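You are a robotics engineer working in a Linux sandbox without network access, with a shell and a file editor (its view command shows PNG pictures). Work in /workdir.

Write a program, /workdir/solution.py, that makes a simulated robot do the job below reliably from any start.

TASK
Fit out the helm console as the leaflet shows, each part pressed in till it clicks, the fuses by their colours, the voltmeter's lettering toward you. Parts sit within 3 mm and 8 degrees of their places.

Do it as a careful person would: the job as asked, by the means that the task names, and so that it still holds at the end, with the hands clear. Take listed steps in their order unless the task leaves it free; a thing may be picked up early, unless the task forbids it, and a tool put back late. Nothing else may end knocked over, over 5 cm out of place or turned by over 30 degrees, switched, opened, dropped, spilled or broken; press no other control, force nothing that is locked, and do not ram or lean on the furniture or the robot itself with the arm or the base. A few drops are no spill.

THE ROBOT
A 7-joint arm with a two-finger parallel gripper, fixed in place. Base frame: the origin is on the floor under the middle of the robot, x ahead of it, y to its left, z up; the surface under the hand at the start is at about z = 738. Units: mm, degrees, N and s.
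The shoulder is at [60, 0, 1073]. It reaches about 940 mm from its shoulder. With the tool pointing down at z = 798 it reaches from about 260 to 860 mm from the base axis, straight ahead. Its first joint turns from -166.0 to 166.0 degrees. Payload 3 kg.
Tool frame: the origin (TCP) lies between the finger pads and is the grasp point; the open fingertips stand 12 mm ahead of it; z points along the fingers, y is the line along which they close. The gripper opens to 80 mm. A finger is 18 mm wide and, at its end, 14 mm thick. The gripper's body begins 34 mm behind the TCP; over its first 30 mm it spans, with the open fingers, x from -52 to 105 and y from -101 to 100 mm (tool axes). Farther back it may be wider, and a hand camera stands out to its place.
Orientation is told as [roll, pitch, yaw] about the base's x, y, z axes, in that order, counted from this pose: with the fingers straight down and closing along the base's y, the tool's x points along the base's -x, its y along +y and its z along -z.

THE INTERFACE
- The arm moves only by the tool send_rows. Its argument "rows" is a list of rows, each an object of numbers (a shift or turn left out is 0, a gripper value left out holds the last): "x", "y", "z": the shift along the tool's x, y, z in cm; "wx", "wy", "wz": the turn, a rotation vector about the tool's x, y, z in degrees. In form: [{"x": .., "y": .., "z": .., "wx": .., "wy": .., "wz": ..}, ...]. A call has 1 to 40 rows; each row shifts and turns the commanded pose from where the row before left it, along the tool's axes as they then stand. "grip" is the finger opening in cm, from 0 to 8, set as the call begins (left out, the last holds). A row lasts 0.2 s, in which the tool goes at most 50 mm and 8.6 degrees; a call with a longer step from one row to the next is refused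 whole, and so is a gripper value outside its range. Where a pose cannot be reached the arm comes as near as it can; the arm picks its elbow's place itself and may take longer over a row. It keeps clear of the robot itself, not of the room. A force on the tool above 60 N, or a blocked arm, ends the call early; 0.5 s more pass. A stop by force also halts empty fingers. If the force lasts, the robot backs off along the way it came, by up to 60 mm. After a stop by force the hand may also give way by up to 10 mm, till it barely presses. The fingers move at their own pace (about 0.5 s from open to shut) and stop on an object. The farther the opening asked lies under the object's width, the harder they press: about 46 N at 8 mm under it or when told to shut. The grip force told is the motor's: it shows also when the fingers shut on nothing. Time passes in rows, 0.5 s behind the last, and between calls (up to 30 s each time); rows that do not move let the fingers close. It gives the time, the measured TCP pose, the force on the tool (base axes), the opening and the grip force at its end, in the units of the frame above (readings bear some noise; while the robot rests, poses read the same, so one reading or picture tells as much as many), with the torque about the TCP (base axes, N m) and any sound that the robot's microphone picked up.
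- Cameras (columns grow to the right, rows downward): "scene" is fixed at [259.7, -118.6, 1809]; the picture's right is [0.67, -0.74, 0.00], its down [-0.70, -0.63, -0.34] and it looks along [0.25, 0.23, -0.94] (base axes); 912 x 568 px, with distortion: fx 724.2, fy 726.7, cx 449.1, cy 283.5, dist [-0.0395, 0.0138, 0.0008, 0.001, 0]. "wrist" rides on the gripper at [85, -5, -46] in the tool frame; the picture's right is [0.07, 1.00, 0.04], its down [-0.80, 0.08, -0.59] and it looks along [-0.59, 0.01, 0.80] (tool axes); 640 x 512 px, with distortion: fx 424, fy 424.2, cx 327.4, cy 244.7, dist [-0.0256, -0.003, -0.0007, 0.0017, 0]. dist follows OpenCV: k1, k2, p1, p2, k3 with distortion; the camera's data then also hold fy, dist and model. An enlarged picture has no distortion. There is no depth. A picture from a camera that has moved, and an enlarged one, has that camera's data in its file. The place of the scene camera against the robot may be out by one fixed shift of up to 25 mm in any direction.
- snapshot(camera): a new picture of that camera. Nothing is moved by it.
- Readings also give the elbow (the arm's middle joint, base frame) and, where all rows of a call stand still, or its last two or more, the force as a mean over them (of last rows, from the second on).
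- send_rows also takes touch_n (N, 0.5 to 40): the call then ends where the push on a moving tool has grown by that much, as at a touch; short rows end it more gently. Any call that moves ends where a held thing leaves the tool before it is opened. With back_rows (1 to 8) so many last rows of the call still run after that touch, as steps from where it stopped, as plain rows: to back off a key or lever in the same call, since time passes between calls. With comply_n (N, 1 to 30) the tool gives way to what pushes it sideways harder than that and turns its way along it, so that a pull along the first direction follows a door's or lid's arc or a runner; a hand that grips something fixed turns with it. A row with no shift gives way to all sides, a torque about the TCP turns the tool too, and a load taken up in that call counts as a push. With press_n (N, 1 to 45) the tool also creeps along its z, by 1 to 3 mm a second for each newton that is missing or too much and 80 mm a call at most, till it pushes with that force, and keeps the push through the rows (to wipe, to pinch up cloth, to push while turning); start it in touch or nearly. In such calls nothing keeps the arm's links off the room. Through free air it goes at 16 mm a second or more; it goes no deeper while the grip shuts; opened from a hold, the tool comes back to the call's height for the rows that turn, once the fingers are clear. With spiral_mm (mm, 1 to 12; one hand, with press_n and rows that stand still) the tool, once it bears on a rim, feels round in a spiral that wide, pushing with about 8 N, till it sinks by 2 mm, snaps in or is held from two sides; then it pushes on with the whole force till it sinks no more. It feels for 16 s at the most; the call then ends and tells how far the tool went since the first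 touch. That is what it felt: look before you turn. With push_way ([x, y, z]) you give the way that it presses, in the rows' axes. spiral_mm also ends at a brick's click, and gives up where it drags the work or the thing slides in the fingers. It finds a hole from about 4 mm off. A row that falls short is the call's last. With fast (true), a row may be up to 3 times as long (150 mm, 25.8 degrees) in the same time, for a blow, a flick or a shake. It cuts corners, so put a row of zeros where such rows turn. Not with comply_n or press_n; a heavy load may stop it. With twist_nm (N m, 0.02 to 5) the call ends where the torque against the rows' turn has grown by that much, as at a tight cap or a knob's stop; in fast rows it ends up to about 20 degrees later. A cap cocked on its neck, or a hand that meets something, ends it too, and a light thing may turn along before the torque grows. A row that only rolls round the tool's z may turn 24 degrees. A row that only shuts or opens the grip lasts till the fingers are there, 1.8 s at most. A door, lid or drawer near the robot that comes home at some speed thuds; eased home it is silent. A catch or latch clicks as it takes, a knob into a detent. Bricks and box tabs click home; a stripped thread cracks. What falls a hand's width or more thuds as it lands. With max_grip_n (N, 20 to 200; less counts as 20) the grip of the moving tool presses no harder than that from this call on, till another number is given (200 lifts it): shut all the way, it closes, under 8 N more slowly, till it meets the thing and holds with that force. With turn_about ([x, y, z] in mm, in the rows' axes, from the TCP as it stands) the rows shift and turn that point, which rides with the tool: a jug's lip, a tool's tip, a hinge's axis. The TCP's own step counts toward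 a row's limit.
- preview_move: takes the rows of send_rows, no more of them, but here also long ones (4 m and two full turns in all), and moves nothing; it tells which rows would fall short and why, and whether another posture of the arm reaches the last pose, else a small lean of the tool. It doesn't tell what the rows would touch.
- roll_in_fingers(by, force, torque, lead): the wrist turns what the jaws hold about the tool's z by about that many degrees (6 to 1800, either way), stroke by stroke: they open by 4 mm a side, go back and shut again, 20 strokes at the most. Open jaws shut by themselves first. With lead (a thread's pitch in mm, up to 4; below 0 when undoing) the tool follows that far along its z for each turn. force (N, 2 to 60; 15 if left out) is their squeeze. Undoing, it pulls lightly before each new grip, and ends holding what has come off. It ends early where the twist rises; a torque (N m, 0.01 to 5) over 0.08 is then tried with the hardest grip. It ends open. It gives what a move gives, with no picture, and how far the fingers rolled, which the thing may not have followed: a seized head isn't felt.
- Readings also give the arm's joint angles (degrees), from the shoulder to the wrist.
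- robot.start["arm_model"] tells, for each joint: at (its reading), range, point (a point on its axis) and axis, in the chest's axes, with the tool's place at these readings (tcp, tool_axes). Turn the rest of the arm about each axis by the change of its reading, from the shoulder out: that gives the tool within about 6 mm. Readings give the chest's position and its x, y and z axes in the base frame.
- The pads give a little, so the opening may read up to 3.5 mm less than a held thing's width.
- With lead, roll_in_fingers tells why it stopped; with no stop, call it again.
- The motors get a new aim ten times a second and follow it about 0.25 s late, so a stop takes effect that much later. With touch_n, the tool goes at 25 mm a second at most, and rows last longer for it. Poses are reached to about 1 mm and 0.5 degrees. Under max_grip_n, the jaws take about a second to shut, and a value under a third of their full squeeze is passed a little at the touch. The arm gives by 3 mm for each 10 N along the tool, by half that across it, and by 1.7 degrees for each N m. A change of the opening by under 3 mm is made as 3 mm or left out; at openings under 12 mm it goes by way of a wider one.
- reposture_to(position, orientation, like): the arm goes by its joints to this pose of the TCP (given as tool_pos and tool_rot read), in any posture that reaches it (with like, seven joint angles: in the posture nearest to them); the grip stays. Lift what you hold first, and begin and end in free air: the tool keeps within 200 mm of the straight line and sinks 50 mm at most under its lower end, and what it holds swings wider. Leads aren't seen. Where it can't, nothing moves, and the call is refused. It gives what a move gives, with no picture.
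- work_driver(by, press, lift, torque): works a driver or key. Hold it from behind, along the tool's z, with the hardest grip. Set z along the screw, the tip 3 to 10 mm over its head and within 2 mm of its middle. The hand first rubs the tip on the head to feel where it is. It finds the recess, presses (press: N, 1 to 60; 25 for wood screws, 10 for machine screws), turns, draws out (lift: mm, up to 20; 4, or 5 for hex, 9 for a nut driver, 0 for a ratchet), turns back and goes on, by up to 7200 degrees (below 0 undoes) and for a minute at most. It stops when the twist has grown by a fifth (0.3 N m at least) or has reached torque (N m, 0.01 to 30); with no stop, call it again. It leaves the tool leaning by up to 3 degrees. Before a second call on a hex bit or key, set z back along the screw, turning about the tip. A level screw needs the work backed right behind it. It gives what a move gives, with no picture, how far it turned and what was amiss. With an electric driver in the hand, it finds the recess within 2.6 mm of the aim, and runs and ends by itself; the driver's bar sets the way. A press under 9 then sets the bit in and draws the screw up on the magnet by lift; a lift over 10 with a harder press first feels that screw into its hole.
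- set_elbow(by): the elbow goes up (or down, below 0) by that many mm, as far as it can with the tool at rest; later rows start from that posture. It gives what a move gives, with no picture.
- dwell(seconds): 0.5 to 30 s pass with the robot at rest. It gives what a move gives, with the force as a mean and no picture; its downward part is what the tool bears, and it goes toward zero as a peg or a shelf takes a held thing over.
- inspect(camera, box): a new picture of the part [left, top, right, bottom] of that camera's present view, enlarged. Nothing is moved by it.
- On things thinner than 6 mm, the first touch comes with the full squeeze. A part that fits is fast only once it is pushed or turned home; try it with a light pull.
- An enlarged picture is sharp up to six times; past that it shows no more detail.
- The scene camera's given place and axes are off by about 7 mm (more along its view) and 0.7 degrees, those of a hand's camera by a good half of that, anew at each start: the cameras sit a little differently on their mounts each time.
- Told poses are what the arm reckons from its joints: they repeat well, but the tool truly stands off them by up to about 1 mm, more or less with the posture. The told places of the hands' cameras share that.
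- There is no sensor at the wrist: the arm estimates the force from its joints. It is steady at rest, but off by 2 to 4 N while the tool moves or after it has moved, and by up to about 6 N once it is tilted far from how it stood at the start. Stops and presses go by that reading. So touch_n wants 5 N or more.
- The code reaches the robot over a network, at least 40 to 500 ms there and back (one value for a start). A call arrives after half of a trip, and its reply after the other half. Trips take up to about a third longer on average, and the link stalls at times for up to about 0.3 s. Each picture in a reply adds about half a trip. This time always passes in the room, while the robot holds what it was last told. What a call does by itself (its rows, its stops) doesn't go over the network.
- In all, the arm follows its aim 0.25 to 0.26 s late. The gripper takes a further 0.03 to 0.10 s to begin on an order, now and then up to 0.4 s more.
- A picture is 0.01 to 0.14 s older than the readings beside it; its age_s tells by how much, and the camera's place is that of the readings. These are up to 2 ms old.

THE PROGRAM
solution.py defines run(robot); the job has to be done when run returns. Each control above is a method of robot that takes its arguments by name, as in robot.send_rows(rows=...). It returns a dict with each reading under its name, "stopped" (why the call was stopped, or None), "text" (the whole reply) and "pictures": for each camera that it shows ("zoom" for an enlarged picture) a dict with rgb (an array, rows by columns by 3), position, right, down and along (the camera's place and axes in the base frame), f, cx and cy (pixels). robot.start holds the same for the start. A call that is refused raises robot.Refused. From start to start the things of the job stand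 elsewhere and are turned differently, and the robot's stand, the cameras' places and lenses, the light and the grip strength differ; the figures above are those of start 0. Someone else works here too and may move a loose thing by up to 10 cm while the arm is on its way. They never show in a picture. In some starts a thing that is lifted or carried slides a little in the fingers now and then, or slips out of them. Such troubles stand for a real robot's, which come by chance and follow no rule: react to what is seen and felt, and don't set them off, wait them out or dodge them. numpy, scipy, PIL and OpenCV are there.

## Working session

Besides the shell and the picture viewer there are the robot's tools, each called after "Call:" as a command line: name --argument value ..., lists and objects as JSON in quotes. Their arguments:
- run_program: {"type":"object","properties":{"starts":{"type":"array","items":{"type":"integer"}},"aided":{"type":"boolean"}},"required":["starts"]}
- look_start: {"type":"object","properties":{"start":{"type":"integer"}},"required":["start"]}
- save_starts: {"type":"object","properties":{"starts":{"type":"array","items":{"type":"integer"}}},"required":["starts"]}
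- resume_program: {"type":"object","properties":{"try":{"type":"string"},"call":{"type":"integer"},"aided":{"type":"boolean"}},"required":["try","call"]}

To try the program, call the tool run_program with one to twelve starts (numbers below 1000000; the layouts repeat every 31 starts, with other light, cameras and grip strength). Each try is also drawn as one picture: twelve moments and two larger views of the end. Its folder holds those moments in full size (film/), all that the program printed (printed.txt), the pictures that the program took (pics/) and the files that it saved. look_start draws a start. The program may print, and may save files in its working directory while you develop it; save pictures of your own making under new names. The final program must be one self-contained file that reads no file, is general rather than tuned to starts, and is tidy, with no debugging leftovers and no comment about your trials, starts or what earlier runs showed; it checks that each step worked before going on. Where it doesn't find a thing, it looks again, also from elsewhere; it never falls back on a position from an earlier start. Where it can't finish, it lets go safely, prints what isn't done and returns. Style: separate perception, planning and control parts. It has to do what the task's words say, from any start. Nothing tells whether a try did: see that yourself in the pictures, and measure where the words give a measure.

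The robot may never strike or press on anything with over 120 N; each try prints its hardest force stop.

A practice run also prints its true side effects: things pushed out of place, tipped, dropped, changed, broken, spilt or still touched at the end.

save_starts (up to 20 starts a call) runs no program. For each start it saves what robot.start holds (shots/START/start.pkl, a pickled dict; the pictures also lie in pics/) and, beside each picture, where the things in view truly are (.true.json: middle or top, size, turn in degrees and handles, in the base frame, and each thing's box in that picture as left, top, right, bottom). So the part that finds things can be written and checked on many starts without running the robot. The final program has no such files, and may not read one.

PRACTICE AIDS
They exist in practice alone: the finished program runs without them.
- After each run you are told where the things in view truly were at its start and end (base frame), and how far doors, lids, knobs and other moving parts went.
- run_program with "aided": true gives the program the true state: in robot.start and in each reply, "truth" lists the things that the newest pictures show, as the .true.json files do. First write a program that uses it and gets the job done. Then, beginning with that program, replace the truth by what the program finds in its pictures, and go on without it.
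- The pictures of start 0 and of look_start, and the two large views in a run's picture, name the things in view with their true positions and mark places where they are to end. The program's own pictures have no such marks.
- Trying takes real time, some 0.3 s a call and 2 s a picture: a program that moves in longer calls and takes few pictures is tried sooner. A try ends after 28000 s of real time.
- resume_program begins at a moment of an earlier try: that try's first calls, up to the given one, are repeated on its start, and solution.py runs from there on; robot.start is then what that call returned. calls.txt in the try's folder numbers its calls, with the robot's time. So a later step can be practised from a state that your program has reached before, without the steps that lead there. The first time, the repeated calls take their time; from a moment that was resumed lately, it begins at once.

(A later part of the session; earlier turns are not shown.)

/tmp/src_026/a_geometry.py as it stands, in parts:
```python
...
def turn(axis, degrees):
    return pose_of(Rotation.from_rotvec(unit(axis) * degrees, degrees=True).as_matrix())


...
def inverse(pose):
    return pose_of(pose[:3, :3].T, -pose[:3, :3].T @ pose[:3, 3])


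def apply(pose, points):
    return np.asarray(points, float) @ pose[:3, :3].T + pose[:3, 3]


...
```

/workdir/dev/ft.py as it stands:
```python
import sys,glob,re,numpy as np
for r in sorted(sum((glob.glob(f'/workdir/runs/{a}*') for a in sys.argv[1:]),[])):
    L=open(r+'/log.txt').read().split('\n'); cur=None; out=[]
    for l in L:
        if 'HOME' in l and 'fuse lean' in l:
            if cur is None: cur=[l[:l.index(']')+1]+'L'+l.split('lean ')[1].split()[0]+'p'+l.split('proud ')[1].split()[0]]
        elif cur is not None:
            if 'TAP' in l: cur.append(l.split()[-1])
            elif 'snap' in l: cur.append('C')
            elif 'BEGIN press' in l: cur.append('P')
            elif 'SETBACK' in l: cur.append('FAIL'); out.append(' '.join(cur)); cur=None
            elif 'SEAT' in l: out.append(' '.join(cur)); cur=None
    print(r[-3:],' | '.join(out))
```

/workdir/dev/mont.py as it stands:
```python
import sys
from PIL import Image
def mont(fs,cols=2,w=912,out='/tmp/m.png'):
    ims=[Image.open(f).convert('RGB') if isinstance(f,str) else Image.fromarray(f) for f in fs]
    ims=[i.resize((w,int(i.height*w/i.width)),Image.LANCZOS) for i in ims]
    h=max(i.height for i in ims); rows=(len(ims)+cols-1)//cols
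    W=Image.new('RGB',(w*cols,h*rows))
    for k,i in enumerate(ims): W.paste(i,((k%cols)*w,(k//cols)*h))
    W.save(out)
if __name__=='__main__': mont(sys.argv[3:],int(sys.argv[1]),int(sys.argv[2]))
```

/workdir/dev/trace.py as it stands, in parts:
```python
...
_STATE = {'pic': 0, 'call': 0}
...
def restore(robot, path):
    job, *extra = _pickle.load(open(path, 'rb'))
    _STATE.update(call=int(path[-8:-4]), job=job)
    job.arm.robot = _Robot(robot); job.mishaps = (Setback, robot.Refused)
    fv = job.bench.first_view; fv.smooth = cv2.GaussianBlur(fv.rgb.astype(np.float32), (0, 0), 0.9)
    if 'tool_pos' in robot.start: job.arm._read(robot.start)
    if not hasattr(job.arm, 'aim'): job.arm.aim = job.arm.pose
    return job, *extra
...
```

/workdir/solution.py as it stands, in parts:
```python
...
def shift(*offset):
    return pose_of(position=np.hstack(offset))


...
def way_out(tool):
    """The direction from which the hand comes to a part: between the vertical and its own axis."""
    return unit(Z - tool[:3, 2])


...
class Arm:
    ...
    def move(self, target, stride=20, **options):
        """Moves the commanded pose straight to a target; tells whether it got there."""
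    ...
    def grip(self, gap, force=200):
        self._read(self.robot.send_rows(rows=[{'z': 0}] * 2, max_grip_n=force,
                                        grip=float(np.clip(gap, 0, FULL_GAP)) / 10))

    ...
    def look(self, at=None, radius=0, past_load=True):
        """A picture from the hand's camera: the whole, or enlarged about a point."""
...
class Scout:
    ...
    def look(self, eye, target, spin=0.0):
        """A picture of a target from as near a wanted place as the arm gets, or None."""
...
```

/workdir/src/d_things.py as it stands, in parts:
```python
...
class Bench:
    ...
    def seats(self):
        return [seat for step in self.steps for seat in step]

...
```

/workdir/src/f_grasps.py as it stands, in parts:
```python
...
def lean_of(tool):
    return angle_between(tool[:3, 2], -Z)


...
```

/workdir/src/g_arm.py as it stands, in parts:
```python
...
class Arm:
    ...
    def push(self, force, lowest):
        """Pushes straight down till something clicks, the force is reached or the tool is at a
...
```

View /tmp/m.png

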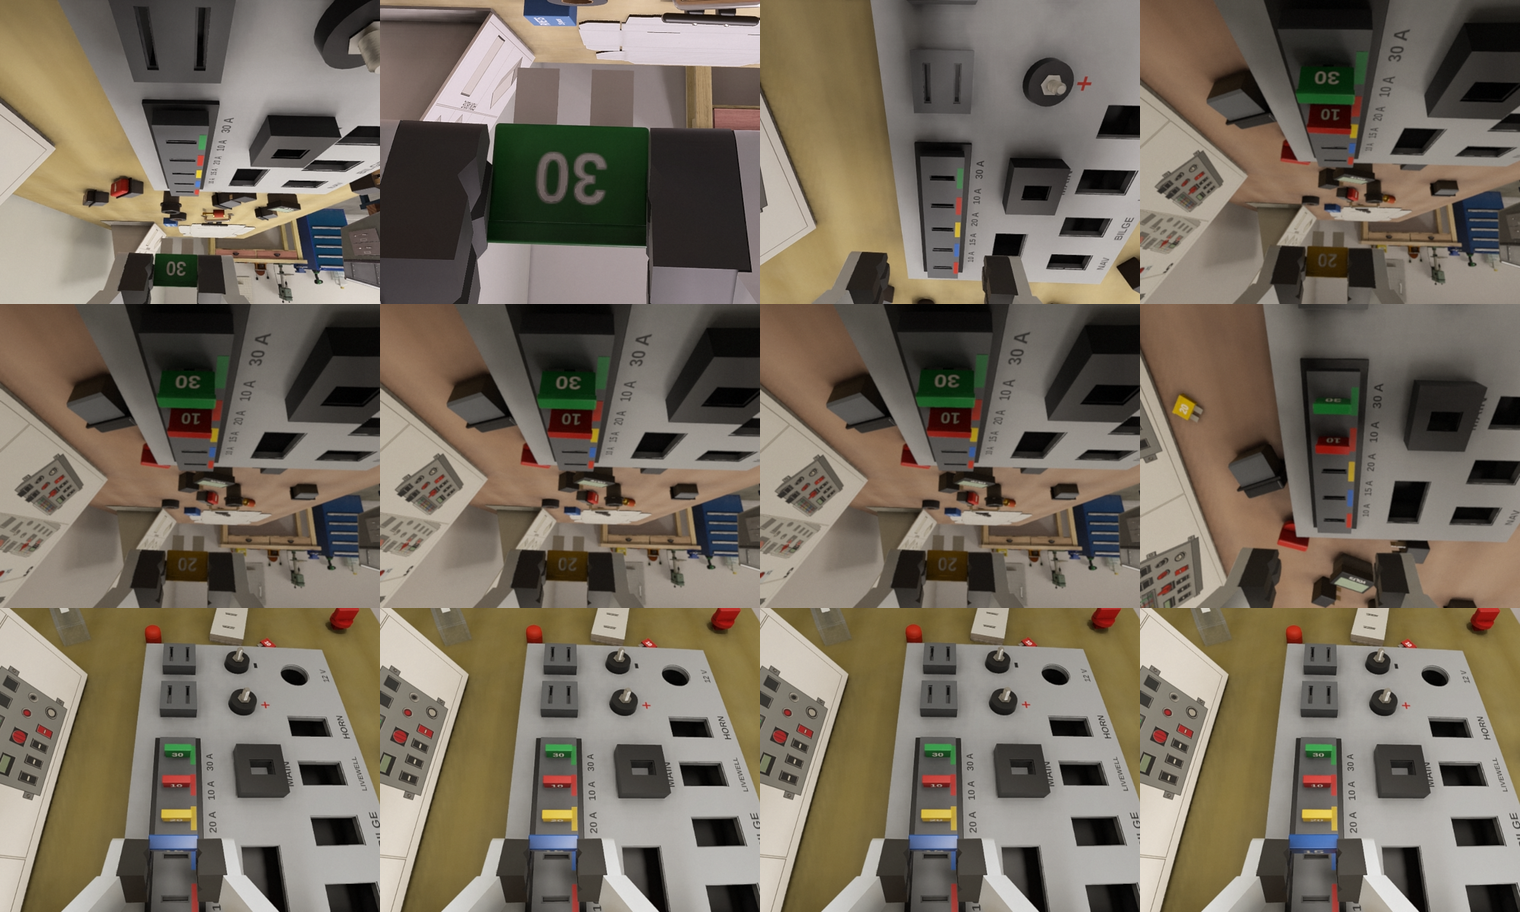

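```bash
cd /workdir; cat dev/rs; cat dev/build.py; cp solution.py /tmp/sol_031.py; sed -n '116,127p' runs/031_start188/calls.txt; cat > dev/x1.py <<'EOF'
def run(robot):
    job, = restore(robot, '/workdir/runs/031_start188/ck0095.pkl')
    arm = job.arm; arm.aim = arm.pose
    def shot(tag):
        arm.look(arm.pose[:3, 3], 25)
        print(tag, arm.pose[:3, 3], arm.gap, [t for t in _STATE['truth'] if 'fuse' in str(t)][:2])
    shot('before')
    arm.grip(25.5); shot('open')
    arm.move(shift(8 * way_out(arm.aim)) @ arm.aim); shot('8mm')
    arm.move(shift(57 * way_out(arm.aim)) @ arm.aim); shot('out'); arm.look()
EOF
ls runs/031_start188/ck00*; python3 dev/build.py abcdefgh dev/trace.py dev/x1.py
```

```text
#!/bin/bash
# rs run call : build a solution that resumes the job from a checkpoint
f=$(ls /workdir/runs/$1*/ck$(printf %04d $2).pkl)
cat > /tmp/exp.py <<EOT
def run(robot):
    job, *extra = restore(robot, '$f')
    job.work(); job.leave(); job.report()
    log('cpu', _time.process_time())
EOT
cd /workdir; python3 dev/build.py abcdefgh dev/trace.py /tmp/exp.py
import sys,glob,re
def build(files,out='/workdir/solution.py'):
    t=''
    for f in files:
        s=''.join(l for l in open(f) if 'BUILD-DROP' not in l)
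        t+=('\n\n' if t else '')+s.strip('\n')+'\n'
    open(out,'w').write(t)
if __name__=='__main__':
    build([f for k in sys.argv[1] for f in glob.glob(f'/workdir/src/{k}_*.py')]+sys.argv[2:])
116 149.7 s send_rows
117 150.5 s send_rows
118 152.1 s send_rows
119 153.9 s send_rows
120 155.7 s send_rows
121 157.1 s send_rows
122 158.7 s send_rows
123 161.1 s send_rows
124 163.1 s send_rows
125 164.5 s send_rows
126 165.7 s send_rows
127 166.9 s send_rows
runs/031_start188/ck0027.pkl
runs/031_start188/ck0095.pkl
```

Call:
resume_program --try "031_start188" --call 123 --aided true

```text
start 188: the program ran to its end; ended at 166 s after 8 calls; force stops 0; side effects: none; picture: runs/032_start188/film.png
truly, at the start (base frame, mm): lamp rocker middle [325.0, 828.0, 761.0], turned -163.0 degrees; lamp rocker middle [176.0, 618.0, 761.0], turned -84.0 degrees; lamp rocker middle [18.0, 600.0, 761.0], turned -91.0 degrees; horn rocker middle [331.0, 718.0, 761.0], turned -171.0 degrees; voltmeter middle [120.0, 531.0, 763.0], turned 24.0 degrees; power outlet barrel middle [256.0, 687.0, 769.0], turned -166.0 degrees; main switch grip middle [290.0, 343.0, 765.0], turned -133.0 degrees; cube relay middle [174.0, 402.0, 763.0], turned -71.0 degrees; cube relay middle [217.0, 567.0, 763.0], turned 108.0 degrees; terminal boot middle [327.0, 225.0, 759.0], turned 173.0 degrees; terminal boot middle [399.0, 201.0, 759.0], turned 93.0 degrees; blade fuse middle [435.0, 242.0, 751.0], turned -45.0 degrees; blade fuse middle [609.0, 357.0, 751.0], turned 14.0 degrees; blade fuse middle [609.0, 90.0, 751.0], turned -78.0 degrees; blade fuse middle [528.0, 288.0, 751.0], turned 0.0 degrees; blade fuse middle [568.0, 152.0, 751.0], turned 149.0 degrees
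truly, at the end (base frame, mm): lamp rocker middle [325.0, 828.0, 761.0], turned -163.0 degrees; lamp rocker middle [176.0, 618.0, 761.0], turned -84.0 degrees; lamp rocker middle [18.0, 600.0, 761.0], turned -91.0 degrees; horn rocker middle [331.0, 718.0, 761.0], turned -171.0 degrees; voltmeter middle [120.0, 531.0, 763.0], turned 24.0 degrees; power outlet barrel middle [256.0, 687.0, 769.0], turned -166.0 degrees; main switch grip middle [290.0, 343.0, 765.0], turned -133.0 degrees; cube relay middle [174.0, 402.0, 763.0], turned -71.0 degrees; cube relay middle [217.0, 567.0, 763.0], turned 108.0 degrees; terminal boot middle [327.0, 225.0, 759.0], turned 173.0 degrees; terminal boot middle [399.0, 201.0, 759.0], turned 93.0 degrees; blade fuse middle [435.0, 242.0, 751.0], turned -45.0 degrees; blade fuse middle [609.0, 357.0, 751.0], turned 14.0 degrees; blade fuse middle [528.0, 288.0, 751.0], turned 0.0 degrees; blade fuse middle [406.0, 484.0, 793.0], turned 160.0 degrees; leaflet middle [686.0, 624.0, 881.0], turned -38.0 degrees
before [461.5 487.4 819.8] 19.2 [{'name': 'blade fuse', 'centre': [435.0, 242.0, 751.0], 'size': [6.0, 20.0, 20.0], 'yaw': -45.0, 'tilt': 87, 'foot_top_z': [747.0, 754.0]}, {'name': 'blade fuse', 'centre': [609.0, 357.0, 751.0], 'size': [6.0, 20.0, 20.0], 'yaw': 14.0, 'tilt': 87, 'foot_top_z': [747.0, 754.0]}]
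open [461.5 487.4 819.9] 25.1 [{'name': 'blade fuse', 'centre': [435.0, 242.0, 751.0], 'size': [6.0, 20.0, 20.0], 'yaw': -45.0, 'tilt': 87, 'foot_top_z': [747.0, 754.0]}, {'name': 'blade fuse', 'centre': [609.0, 357.0, 751.0], 'size': [6.0, 20.0, 20.0], 'yaw': 14.0, 'tilt': 87, 'foot_top_z': [747.0, 754.0]}]
8mm [463.8 485.6 826.2] 25.1 [{'name': 'blade fuse', 'centre': [435.0, 242.0, 751.0], 'size': [6.0, 20.0, 20.0], 'yaw': -45.0, 'tilt': 87, 'foot_top_z': [747.0, 754.0]}, {'name': 'blade fuse', 'centre': [609.0, 357.0, 751.0], 'size': [6.0, 20.0, 20.0], 'yaw': 14.0, 'tilt': 87, 'foot_top_z': [747.0, 754.0]}]
out [477.4 474.5 879.8] 25.1 [{'name': 'blade fuse', 'centre': [435.0, 242.0, 751.0], 'size': [6.0, 20.0, 20.0], 'yaw': -45.0, 'tilt': 87, 'foot_top_z': [747.0, 754.0]}, {'name': 'blade fuse', 'centre': [609.0, 357.0, 751.0], 'size': [6.0, 20.0, 20.0], 'yaw': 14.0, 'tilt': 87, 'foot_top_z': [747.0, 754.0]}]
```

```bash
cd /workdir; python3 dev/mont.py 3 420 $(ls runs/032_start188/pics/*.png | grep -v scene | tail -5)
```

```text
(no output)
```

View /tmp/m.png

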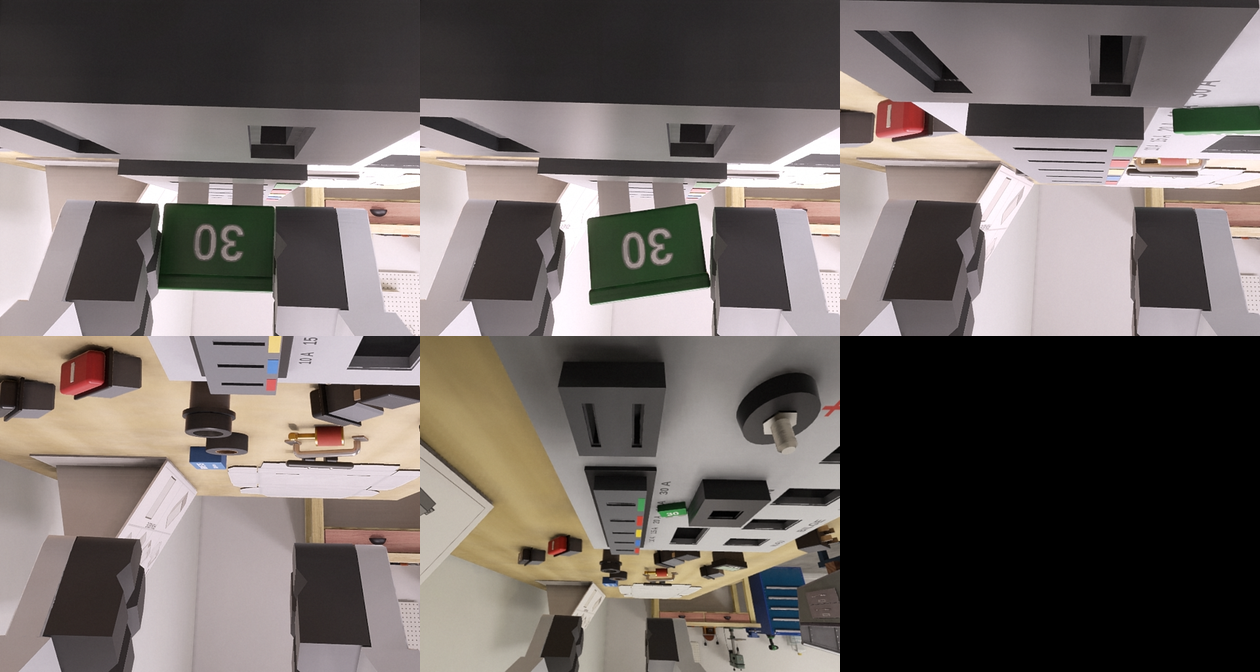

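```bash
cd /workdir; grep -n "FINGERTIP\b" src/e_planning.py | head -3; awk '/^FULL_GAP|^FINGERTIP|^TOOL_DOWN/,/^class Motion/' src/e_planning.py | sed -n '1,200p' | grep -v "^$" | awk '/^class ArmModel/{skip=1} /^def finger_|^HAND|^class Obst|^def box_skin|^# ==/{skip=0} !skip'
```

```text
9:FINGERTIP, FULL_GAP = 12.0, 80.0
10:PAD = np.array([(-9, -6), (9, -6), (9, FINGERTIP), (-9, FINGERTIP)])     # its corners' x and z
30:    return [(rectangle(18, 14, FINGERTIP, (0, side * (gap / 2 + 7))),
TOOL_DOWN = pose_of(np.diag([-1.0, 1.0, -1.0]))
FINGERTIP, FULL_GAP = 12.0, 80.0
PAD = np.array([(-9, -6), (9, -6), (9, FINGERTIP), (-9, FINGERTIP)])     # its corners' x and z
def skin(front, back, spacing):
    """Points on the front and the sides of a body between two rectangles."""
    sizes = [np.linalg.norm(d) for d in (back[1] - back[0], back[3] - back[0], back[0] - front[0])]
    u, v, w = np.meshgrid(*(np.linspace(0, 1, int(s / spacing) + 2) for s in sizes))
    outer = (u % 1 == 0) | (v % 1 == 0) | (w == 0)
    u, v, w = u[outer, None], v[outer, None], w[outer, None]
    ends = [r[0] + u * (r[1] - r[0]) + v * (r[3] - r[0]) for r in (front, back)]
    return ends[0] + w * (ends[1] - ends[0])
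def box_skin(shape, spacing):
    """Points on the box around a shape."""
    size = shape.high - shape.low
    return skin(*(rectangle(*size[:2], end[2]) for end in (shape.low, shape.high)), spacing)
def finger_ends(gap):
    return [(rectangle(18, 14, FINGERTIP, (0, side * (gap / 2 + 7))),
             rectangle(21, 26, -34, (0, side * (gap / 2 + 13)))) for side in (-1, 1)]
@functools.lru_cache(maxsize=None)
def finger_points(gap):
    return np.vstack([skin(*ends, 5) for ends in finger_ends(gap)])
def finger_shape(gap):
    """The fingers as they hide things from the hand's camera."""
    fingers = [np.vstack(ends) for ends in finger_ends(gap)]
    return Shape([f + 1.2 * np.sign(f - f.mean(0)) for f in fingers])
HAND_POINTS = np.vstack([
    skin(rectangle(39, 196, -34), rectangle(63, 206, -92), 11),
    skin(rectangle(21, 36, -44.5, (-41.5, 0)), rectangle(21, 36, -81, (-41.5, 0)), 9),
    apply(shift(84.3, 0, -55.3) @ turn(Y, -34),
          skin(rectangle(25, 25, 0), rectangle(25, 25, -25), 7))])
class Obstacles:
    """Boxes above a table."""
    def __init__(self, table_z, boxes):
        self.table_z = table_z
        self.backs = np.array([inverse(pose) for pose, _ in boxes]).reshape(-1, 4, 4)
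        self.halves = np.array([half for _, half in boxes]).reshape(-1, 3)
    def _distances(self, points, which):
        backs = self.backs[which]
        local = points @ backs[:, :3, :3].transpose(0, 2, 1) + backs[:, None, :3, 3]
        beyond = np.abs(local) - self.halves[which, None]
        return np.linalg.norm(np.maximum(beyond, 0), axis=2) + np.minimum(beyond.max(2), 0)
    def gap(self, points, radii=0.0, cap=30.0):
        """The least distance of points or balls from the boxes, up to cap."""
        middle = points.mean(0, keepdims=True)
        span = np.max(np.linalg.norm(points - middle, axis=1) + radii)
        near = self._distances(middle, slice(None))[:, 0] < span + cap
        return (self._distances(points, near) - radii).min(initial=cap)
    def hand_gap(self, tool, opening):
        """The hand's distance from the boxes; only the fingers may touch the table."""
        body, fingers = apply(tool, HAND_POINTS), apply(tool, finger_points(round(opening)))
        if min(body[:, 2].min() - 1, fingers[:, 2].min() + 0.5) < self.table_z:
            return -1.0
        return min(self.gap(fingers), self.gap(body))
    def swept_gap(self, tool, opening, offset, least):
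        """The hand's least distance on a straight shift; it stops at the first one under least."""
        gap = np.inf
        for share in np.linspace(0, 1, int(np.linalg.norm(offset) / 15) + 2):
            gap = min(gap, self.hand_gap(shift(share * offset) @ tool, opening))
            if gap < least:
                break
        return gap
    @classmethod
    def of(cls, bench, without=None):
        """All that stands on the bench and around it."""
        fixed = [(bench.shape, bench.console), (bench.feet, bench.console)]
        things = [(t.shape, t.pose) for t in bench.loose + bench.fitted if t is not without]
        return cls(bench.table_z, bench.room.boxes + [
            box_around(solid, pose) for shape, pose in fixed + things for solid in shape.solids])
```

```bash
cd /workdir; W=100 dev/lg 031_start187 301 374 | grep -v "CONSOLE\|repo" | sed "s/send //; s/'//g; s/ gap.*@/ @/; s/ gap.*//" | awk '{printf "%s%s", $0, (/TAP|HOME/ ? "\n" : " ")}' | sed 's/{touch_n: [0-9]}//g'; python3 dev/ft.py 02[0-6] | tr '|' '\n' | grep -c .;  python3 dev/ft.py 02[0-6] | tr '|' '\n' | grep "P.* FAIL"
```

```text
[301]  [689.4 -15.8 827.1] F [1.4 1.1 0.3] [302]  [689.8 -16.4 818.9] F [2.3 0.6 0.] @ 9: touch  [303] [689.7 -16.3 818.9] F [4.7 0.1 4.3] [304] [689.6 -16.3 818.8] F [5.7 0.4 8.3] [305] [689.6 -16.2 818.7] F [3.9 0.5 12.8] [306] [689.6 -16.2 818.7] F [4.2 0.4 12.7] [307] [689.7 -16.4 818.8] F [1.9 0.9 1.2] [307] TAP fuse [689.7 -16. 811.8] below rim -0.1
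[308] [688.9 -15.7 859.9] F [1.3 1.8 -1.] [311] INHAND [0.1 0. -0. 0. -1.7 -0.] origin [0. 0.4 -0.3] 0.91 [311] HOME [689.8 -15.8 811.8] blue fuse lean 59 proud 2.6 entry 6.9
[312]  [688.7 -14.6 826.4] F [1.6 0.9 -1.9] [313]  [689.1 -15.7 818.6] F [2.6 0.8 -0.9] @ 8: touch  [314] [689. -15.7 818.6] F [5.1 -0.5 2.9] [315] [689. -15.7 818.6] F [3.5 -0.3 7.7] [316] [688.9 -15.7 818.5] F [4.4 0.1 11.6] [317] [688.9 -15.6 818.5] F [4.5 0. 11.4] [318] [689. -15.7 818.5] F [4.2 -0.8 -1.1] [318] TAP fuse [688.9 -15. 811.8] below rim 0.2
[319] [688.4 -14.4 860.] F [0. 0.8 -0.8] [322] INHAND [-0. 0. 0.2 0. -0.7 -0.] origin [0. 0. -0.3] 0.97 [322] HOME [689.6 -15.7 812.] blue fuse lean 59 proud 2.6 entry 6.9
[323]  [690.3 -17.1 827.3] F [1. 1.3 0.4] [324]  [690.3 -17.1 819.] F [1.2 0. 0.8] @ 9: touch  [325] [690.4 -17. 818.9] F [3.2 1.1 4.7] [326] [690.2 -16.9 818.5] F [4.1 1.6 8.2] [327] [690. -16.9 818.4] F [2.9 1.4 13.5] [328] [690. -16.8 817.9] F [2.6 1.2 15.1] [329] [690.1 -17. 817.9] F [2.2 0.2 1.4] [329] TAP fuse [689.8 -17.4 812.] below rim 1.0
[330] [690.1 -17.3 860.] F [2. 0.3 0.1] [333] INHAND [0.4 0. 0.4 -0. -0.3 -0.] origin [-0. -0.4 0.] 0.61 [333] HOME [689.9 -15.2 811.8] blue fuse lean 60 proud 2.6 entry 6.9
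[334]  [691.2 -13.8 826.3] F [1.5 -0.4 1.3] [335]  [691.7 -13.1 819.6] F [1.2 0.1 1.3] @ 8: touch  [336] [691.3 -13.4 819.6] F [0.2 0.3 6.5] [337] [691.2 -13.4 819.6] F [2.4 -0.5 12.5] [338] [691.2 -13.4 819.6] F [4.7 0.1 14.3] [339] [691.1 -13.4 819.7] F [1.8 0.6 1.9] [339] TAP fuse [691.2 -13.6 811.8] below rim -1.0
[340] [691.2 -13.6 859.4] F [1. 1.9 -1.2] [343] INHAND [0.3 0. 0.3 0. -0.3 -0.] origin [-0. -0.4 0.] 0.64 [343] HOME [690. -15. 811.7] blue fuse lean 60 proud 2.6 entry 6.9
[344]  [690.1 -17.3 826.8] F [1. -0.1 0.1] [345]  [690.4 -16.8 818.5] F [2. 0. -0.7] @ 9: touch  [346] [690.4 -16.8 818.5] F [2.3 0.1 3.8] [347] [690.5 -16.7 818.4] F [0.5 0.5 8.4] [348] [690.4 -16.7 818.4] F [3.6 -1. 11.6] [349] [690.5 -16.8 818.4] F [1.6 -0.2 -0.6] [349] TAP fuse [690.2 -16.7 811.7] below rim 0.2
[350] [689.8 -17.5 860.1] F [0.9 0.5 -1.6] [353] INHAND [0.4 -0. -0. -0. 3.2 0.] origin [-0.1 -0.8 1.1] 0.65 [353] HOME [689.8 -14.7 811.4] blue fuse lean 57 proud 2.6 entry 6.9
[354]  [687.7 -15.2 826.1] F [2.4 -0.7 -0.7] [355]  [687.2 -15.3 820.2] F [1.7 0. 0.3] @ 8: touch  [356] [687.3 -15.3 820.1] F [0.6 0. 4.7] [357] [687.3 -15.4 820.2] F [2.1 -1.2 11.] [358] [687.3 -15.3 820.1] F [3.4 -0.8 15.2] [359] [687.3 -15.4 820.2] F [1.8 -0.3 0.5] [359] TAP fuse [687.4 -15.1 811.4] below rim -1.9
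[360] [687.5 -15.3 859.1] F [2.5 1.1 0.5] [363] INHAND [-10. 0. 6.7 0. 1.6 -0.] origin [-0.1 -1. -11.7] 1.0 [366] INHAND [-0.2 0. 0.2 -0. 1.1 0.] origin [-0.1 -0.5 0.] 1.0 [366] HOME [689.9 -14.6 823.5] blue fuse lean 54 proud 0.0 entry 6.9
[367]  [689.1 -14. 839.] F [1.7 0.3 0.6] [368]  [689.7 -13.5 822.6] F [1.2 0.4 -0.7] [369] [689.7 -13.5 822.7] F [1.2 0.4 -0.7] [369] TAP fuse [689. -13.8 823.5] below rim 7.7
[370] [688.9 -14. 820.8] F [0.6 1. 1.6] [371] [688.9 -14. 820.8] F [0.8 0.8 0.8] [372] {grip: 2.53} [689.5 -13.6 820.9] F [0.9 0.8 0.6] [373] [691.9 16.7 878.1] F [1.9 0.9 -1.2] [374] {grip: 0.0} [692.1 16.3 878.6] F [2.2 1.2 -0.7] [374] END insert None [374] BEGIN press [374] HOME [688.3 -27.2 816.] blue fuse press
133
165 [101]L35p2.9 P P FAIL 
 [244]L35p2.9 P P FAIL 
 [609]L50p0.0 P P FAIL 
```

```bash
cd /workdir; cat > dev/x1.py <<'EOF'
def run(robot):
    job, = restore(robot, '/workdir/runs/031_start188/ck0095.pkl')
    arm, b = job.arm, job.bench; arm.aim = arm.pose
    seat = b.seats[0]; P = b.console @ shift(seat.place)
    def shot(tag):
        arm.look(arm.pose[:3, 3], 25)
        print(tag, apply(inverse(P), apply(arm.pose, local)), round(lean_of(arm.pose), 1), arm.force, arm.reply['torque'], arm.gap, arm.clicks, [(t['centre'], t.get('tilt')) for t in _STATE['truth'] if 'fuse' in str(t) and t['centre'][2] > 780])
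    pivot = apply(P, (0, 0, 3.5 + 9.5)); local = apply(inverse(arm.pose), pivot)
    shot('before')
    arm.grip(0, FORCE)
    axis = np.cross(arm.pose[:3, 2], -Z)
    for a in (4, 4, 4, 4, 4, -3):
        arm.move(shift(pivot) @ turn(axis, a) @ shift(-pivot) @ arm.aim); shot(a)
    arm.grip(0)
    arm.push(46, arm.pose[2, 3] - 5); shot('pushed')
    arm.grip(25.5); shot('open')
    arm.move(shift(57 * way_out(arm.aim)) @ arm.aim); shot('out')
FORCE = 200
EOF
python3 dev/build.py abcdefgh dev/trace.py dev/x1.py
```

```text
(no output)
```

Call:
resume_program --try "031_start188" --call 123 --aided true

```text
start 188: the program ran to its end; ended at 189 s after 28 calls; force stops 0; side effects: none; picture: runs/033_start188/film.png
truly, at the start (base frame, mm): lamp rocker middle [325.0, 828.0, 761.0], turned -163.0 degrees; lamp rocker middle [176.0, 618.0, 761.0], turned -84.0 degrees; lamp rocker middle [18.0, 600.0, 761.0], turned -91.0 degrees; horn rocker middle [331.0, 718.0, 761.0], turned -171.0 degrees; voltmeter middle [120.0, 531.0, 763.0], turned 24.0 degrees; power outlet barrel middle [256.0, 687.0, 769.0], turned -166.0 degrees; main switch grip middle [290.0, 343.0, 765.0], turned -133.0 degrees; cube relay middle [174.0, 402.0, 763.0], turned -71.0 degrees; cube relay middle [217.0, 567.0, 763.0], turned 108.0 degrees; terminal boot middle [327.0, 225.0, 759.0], turned 173.0 degrees; terminal boot middle [399.0, 201.0, 759.0], turned 93.0 degrees; blade fuse middle [435.0, 242.0, 751.0], turned -45.0 degrees; blade fuse middle [609.0, 357.0, 751.0], turned 14.0 degrees; blade fuse middle [609.0, 90.0, 751.0], turned -78.0 degrees; blade fuse middle [528.0, 288.0, 751.0], turned 0.0 degrees; blade fuse middle [568.0, 152.0, 751.0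], turned 149.0 degrees
truly, at the end (base frame, mm): lamp rocker middle [325.0, 828.0, 761.0], turned -163.0 degrees; lamp rocker middle [176.0, 618.0, 761.0], turned -84.0 degrees; lamp rocker middle [18.0, 600.0, 761.0], turned -91.0 degrees; horn rocker middle [331.0, 718.0, 761.0], turned -171.0 degrees; voltmeter middle [120.0, 531.0, 763.0], turned 24.0 degrees; power outlet barrel middle [256.0, 687.0, 769.0], turned -166.0 degrees; main switch grip middle [290.0, 343.0, 765.0], turned -133.0 degrees; cube relay middle [174.0, 402.0, 763.0], turned -71.0 degrees; cube relay middle [217.0, 567.0, 763.0], turned 108.0 degrees; terminal boot middle [327.0, 225.0, 759.0], turned 173.0 degrees; terminal boot middle [399.0, 201.0, 759.0], turned 93.0 degrees; blade fuse middle [435.0, 242.0, 751.0], turned -45.0 degrees; blade fuse middle [528.0, 288.0, 751.0], turned 0.0 degrees; blade fuse middle [453.0, 494.0, 807.0], turned -38.0 degrees; fuse cover middle [733.0, 348.0, 763.0], turned 121.0 degrees; leaflet middle [686.0, 624.0, 881.0], turned -38.0 degrees
before [-0. -0. 13.] 35.9 [-4.3  2.7  5.6] [0.03, 0.0, 0.09] 19.2 0 [([453.0, 494.0, 810.0], 1)]
4 [-0.9  0.2 13.4] 32.0 [-2.2  2.1  3.9] [0.14, 0.11, -0.02] 19.2 0 [([453.0, 494.0, 810.0], 3)]
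4 [-2.   0.1 13.2] 28.0 [-2.9  4.6  5.7] [0.08, 0.1, -0.04] 19.2 0 [([452.0, 495.0, 810.0], 7)]
4 [-3.1 -0.1 13.1] 24.0 [-2.8  6.   3.2] [0.14, 0.23, 0.03] 19.2 0 [([452.0, 495.0, 810.0], 11)]
4 [-4.  -0.1 12.9] 19.8 [-4.2  7.2  2.6] [0.35, 0.14, -0.12] 19.2 0 [([451.0, 496.0, 810.0], 15)]
4 [-5.1  0.1 12.9] 16.1 [-6.7  7.1  3. ] [0.3, 0.05, -0.05] 19.2 0 [([451.0, 496.0, 810.0], 19)]
-3 [-4.3  0.  13.1] 19.1 [-6.   6.6  4.6] [0.0, 0.25, 0.07] 19.2 0 [([451.0, 496.0, 810.0], 16)]
pushed [-2.9 -0.2  8.8] 18.8 [-5.8  6.   6.8] [0.11, 0.26, 0.12] 19.2 1 [([452.0, 495.0, 806.0], 14)]
open [-2.8 -0.2  8.8] 19.0 [-1.9  0.9  0. ] [-0.06, 0.02, 0.11] 25.1 1 [([453.0, 494.0, 807.0], 4)]
out [10.  -0.7 63.5] 18.6 [-0.4  0.1  0.3] [-0.03, 0.0, -0.04] 25.1 1 [([453.0, 494.0, 807.0], 4)]
```

```bash
cd /workdir; python3 dev/mont.py 3 440 runs/031_start187/dbg_0{294,300,322,333,353,363}_hand.jpg; grep -h "TAP relay" runs/0{28,31}*/log.txt | awk '{print $NF}' | sort -n | tr '\n' ' '
```

```text
-4.8 -4.6 -2.2 0.2 0.2 0.5 1.0 1.5 1.8 1.9 2.1 2.1 2.1 2.1 2.2 2.3 2.4 2.5 2.6 2.7 2.7 2.9 3.0 3.1 3.1 3.2 3.2 3.3 3.4 3.5 3.7 3.8 3.9 4.0 4.1 5.0 
```

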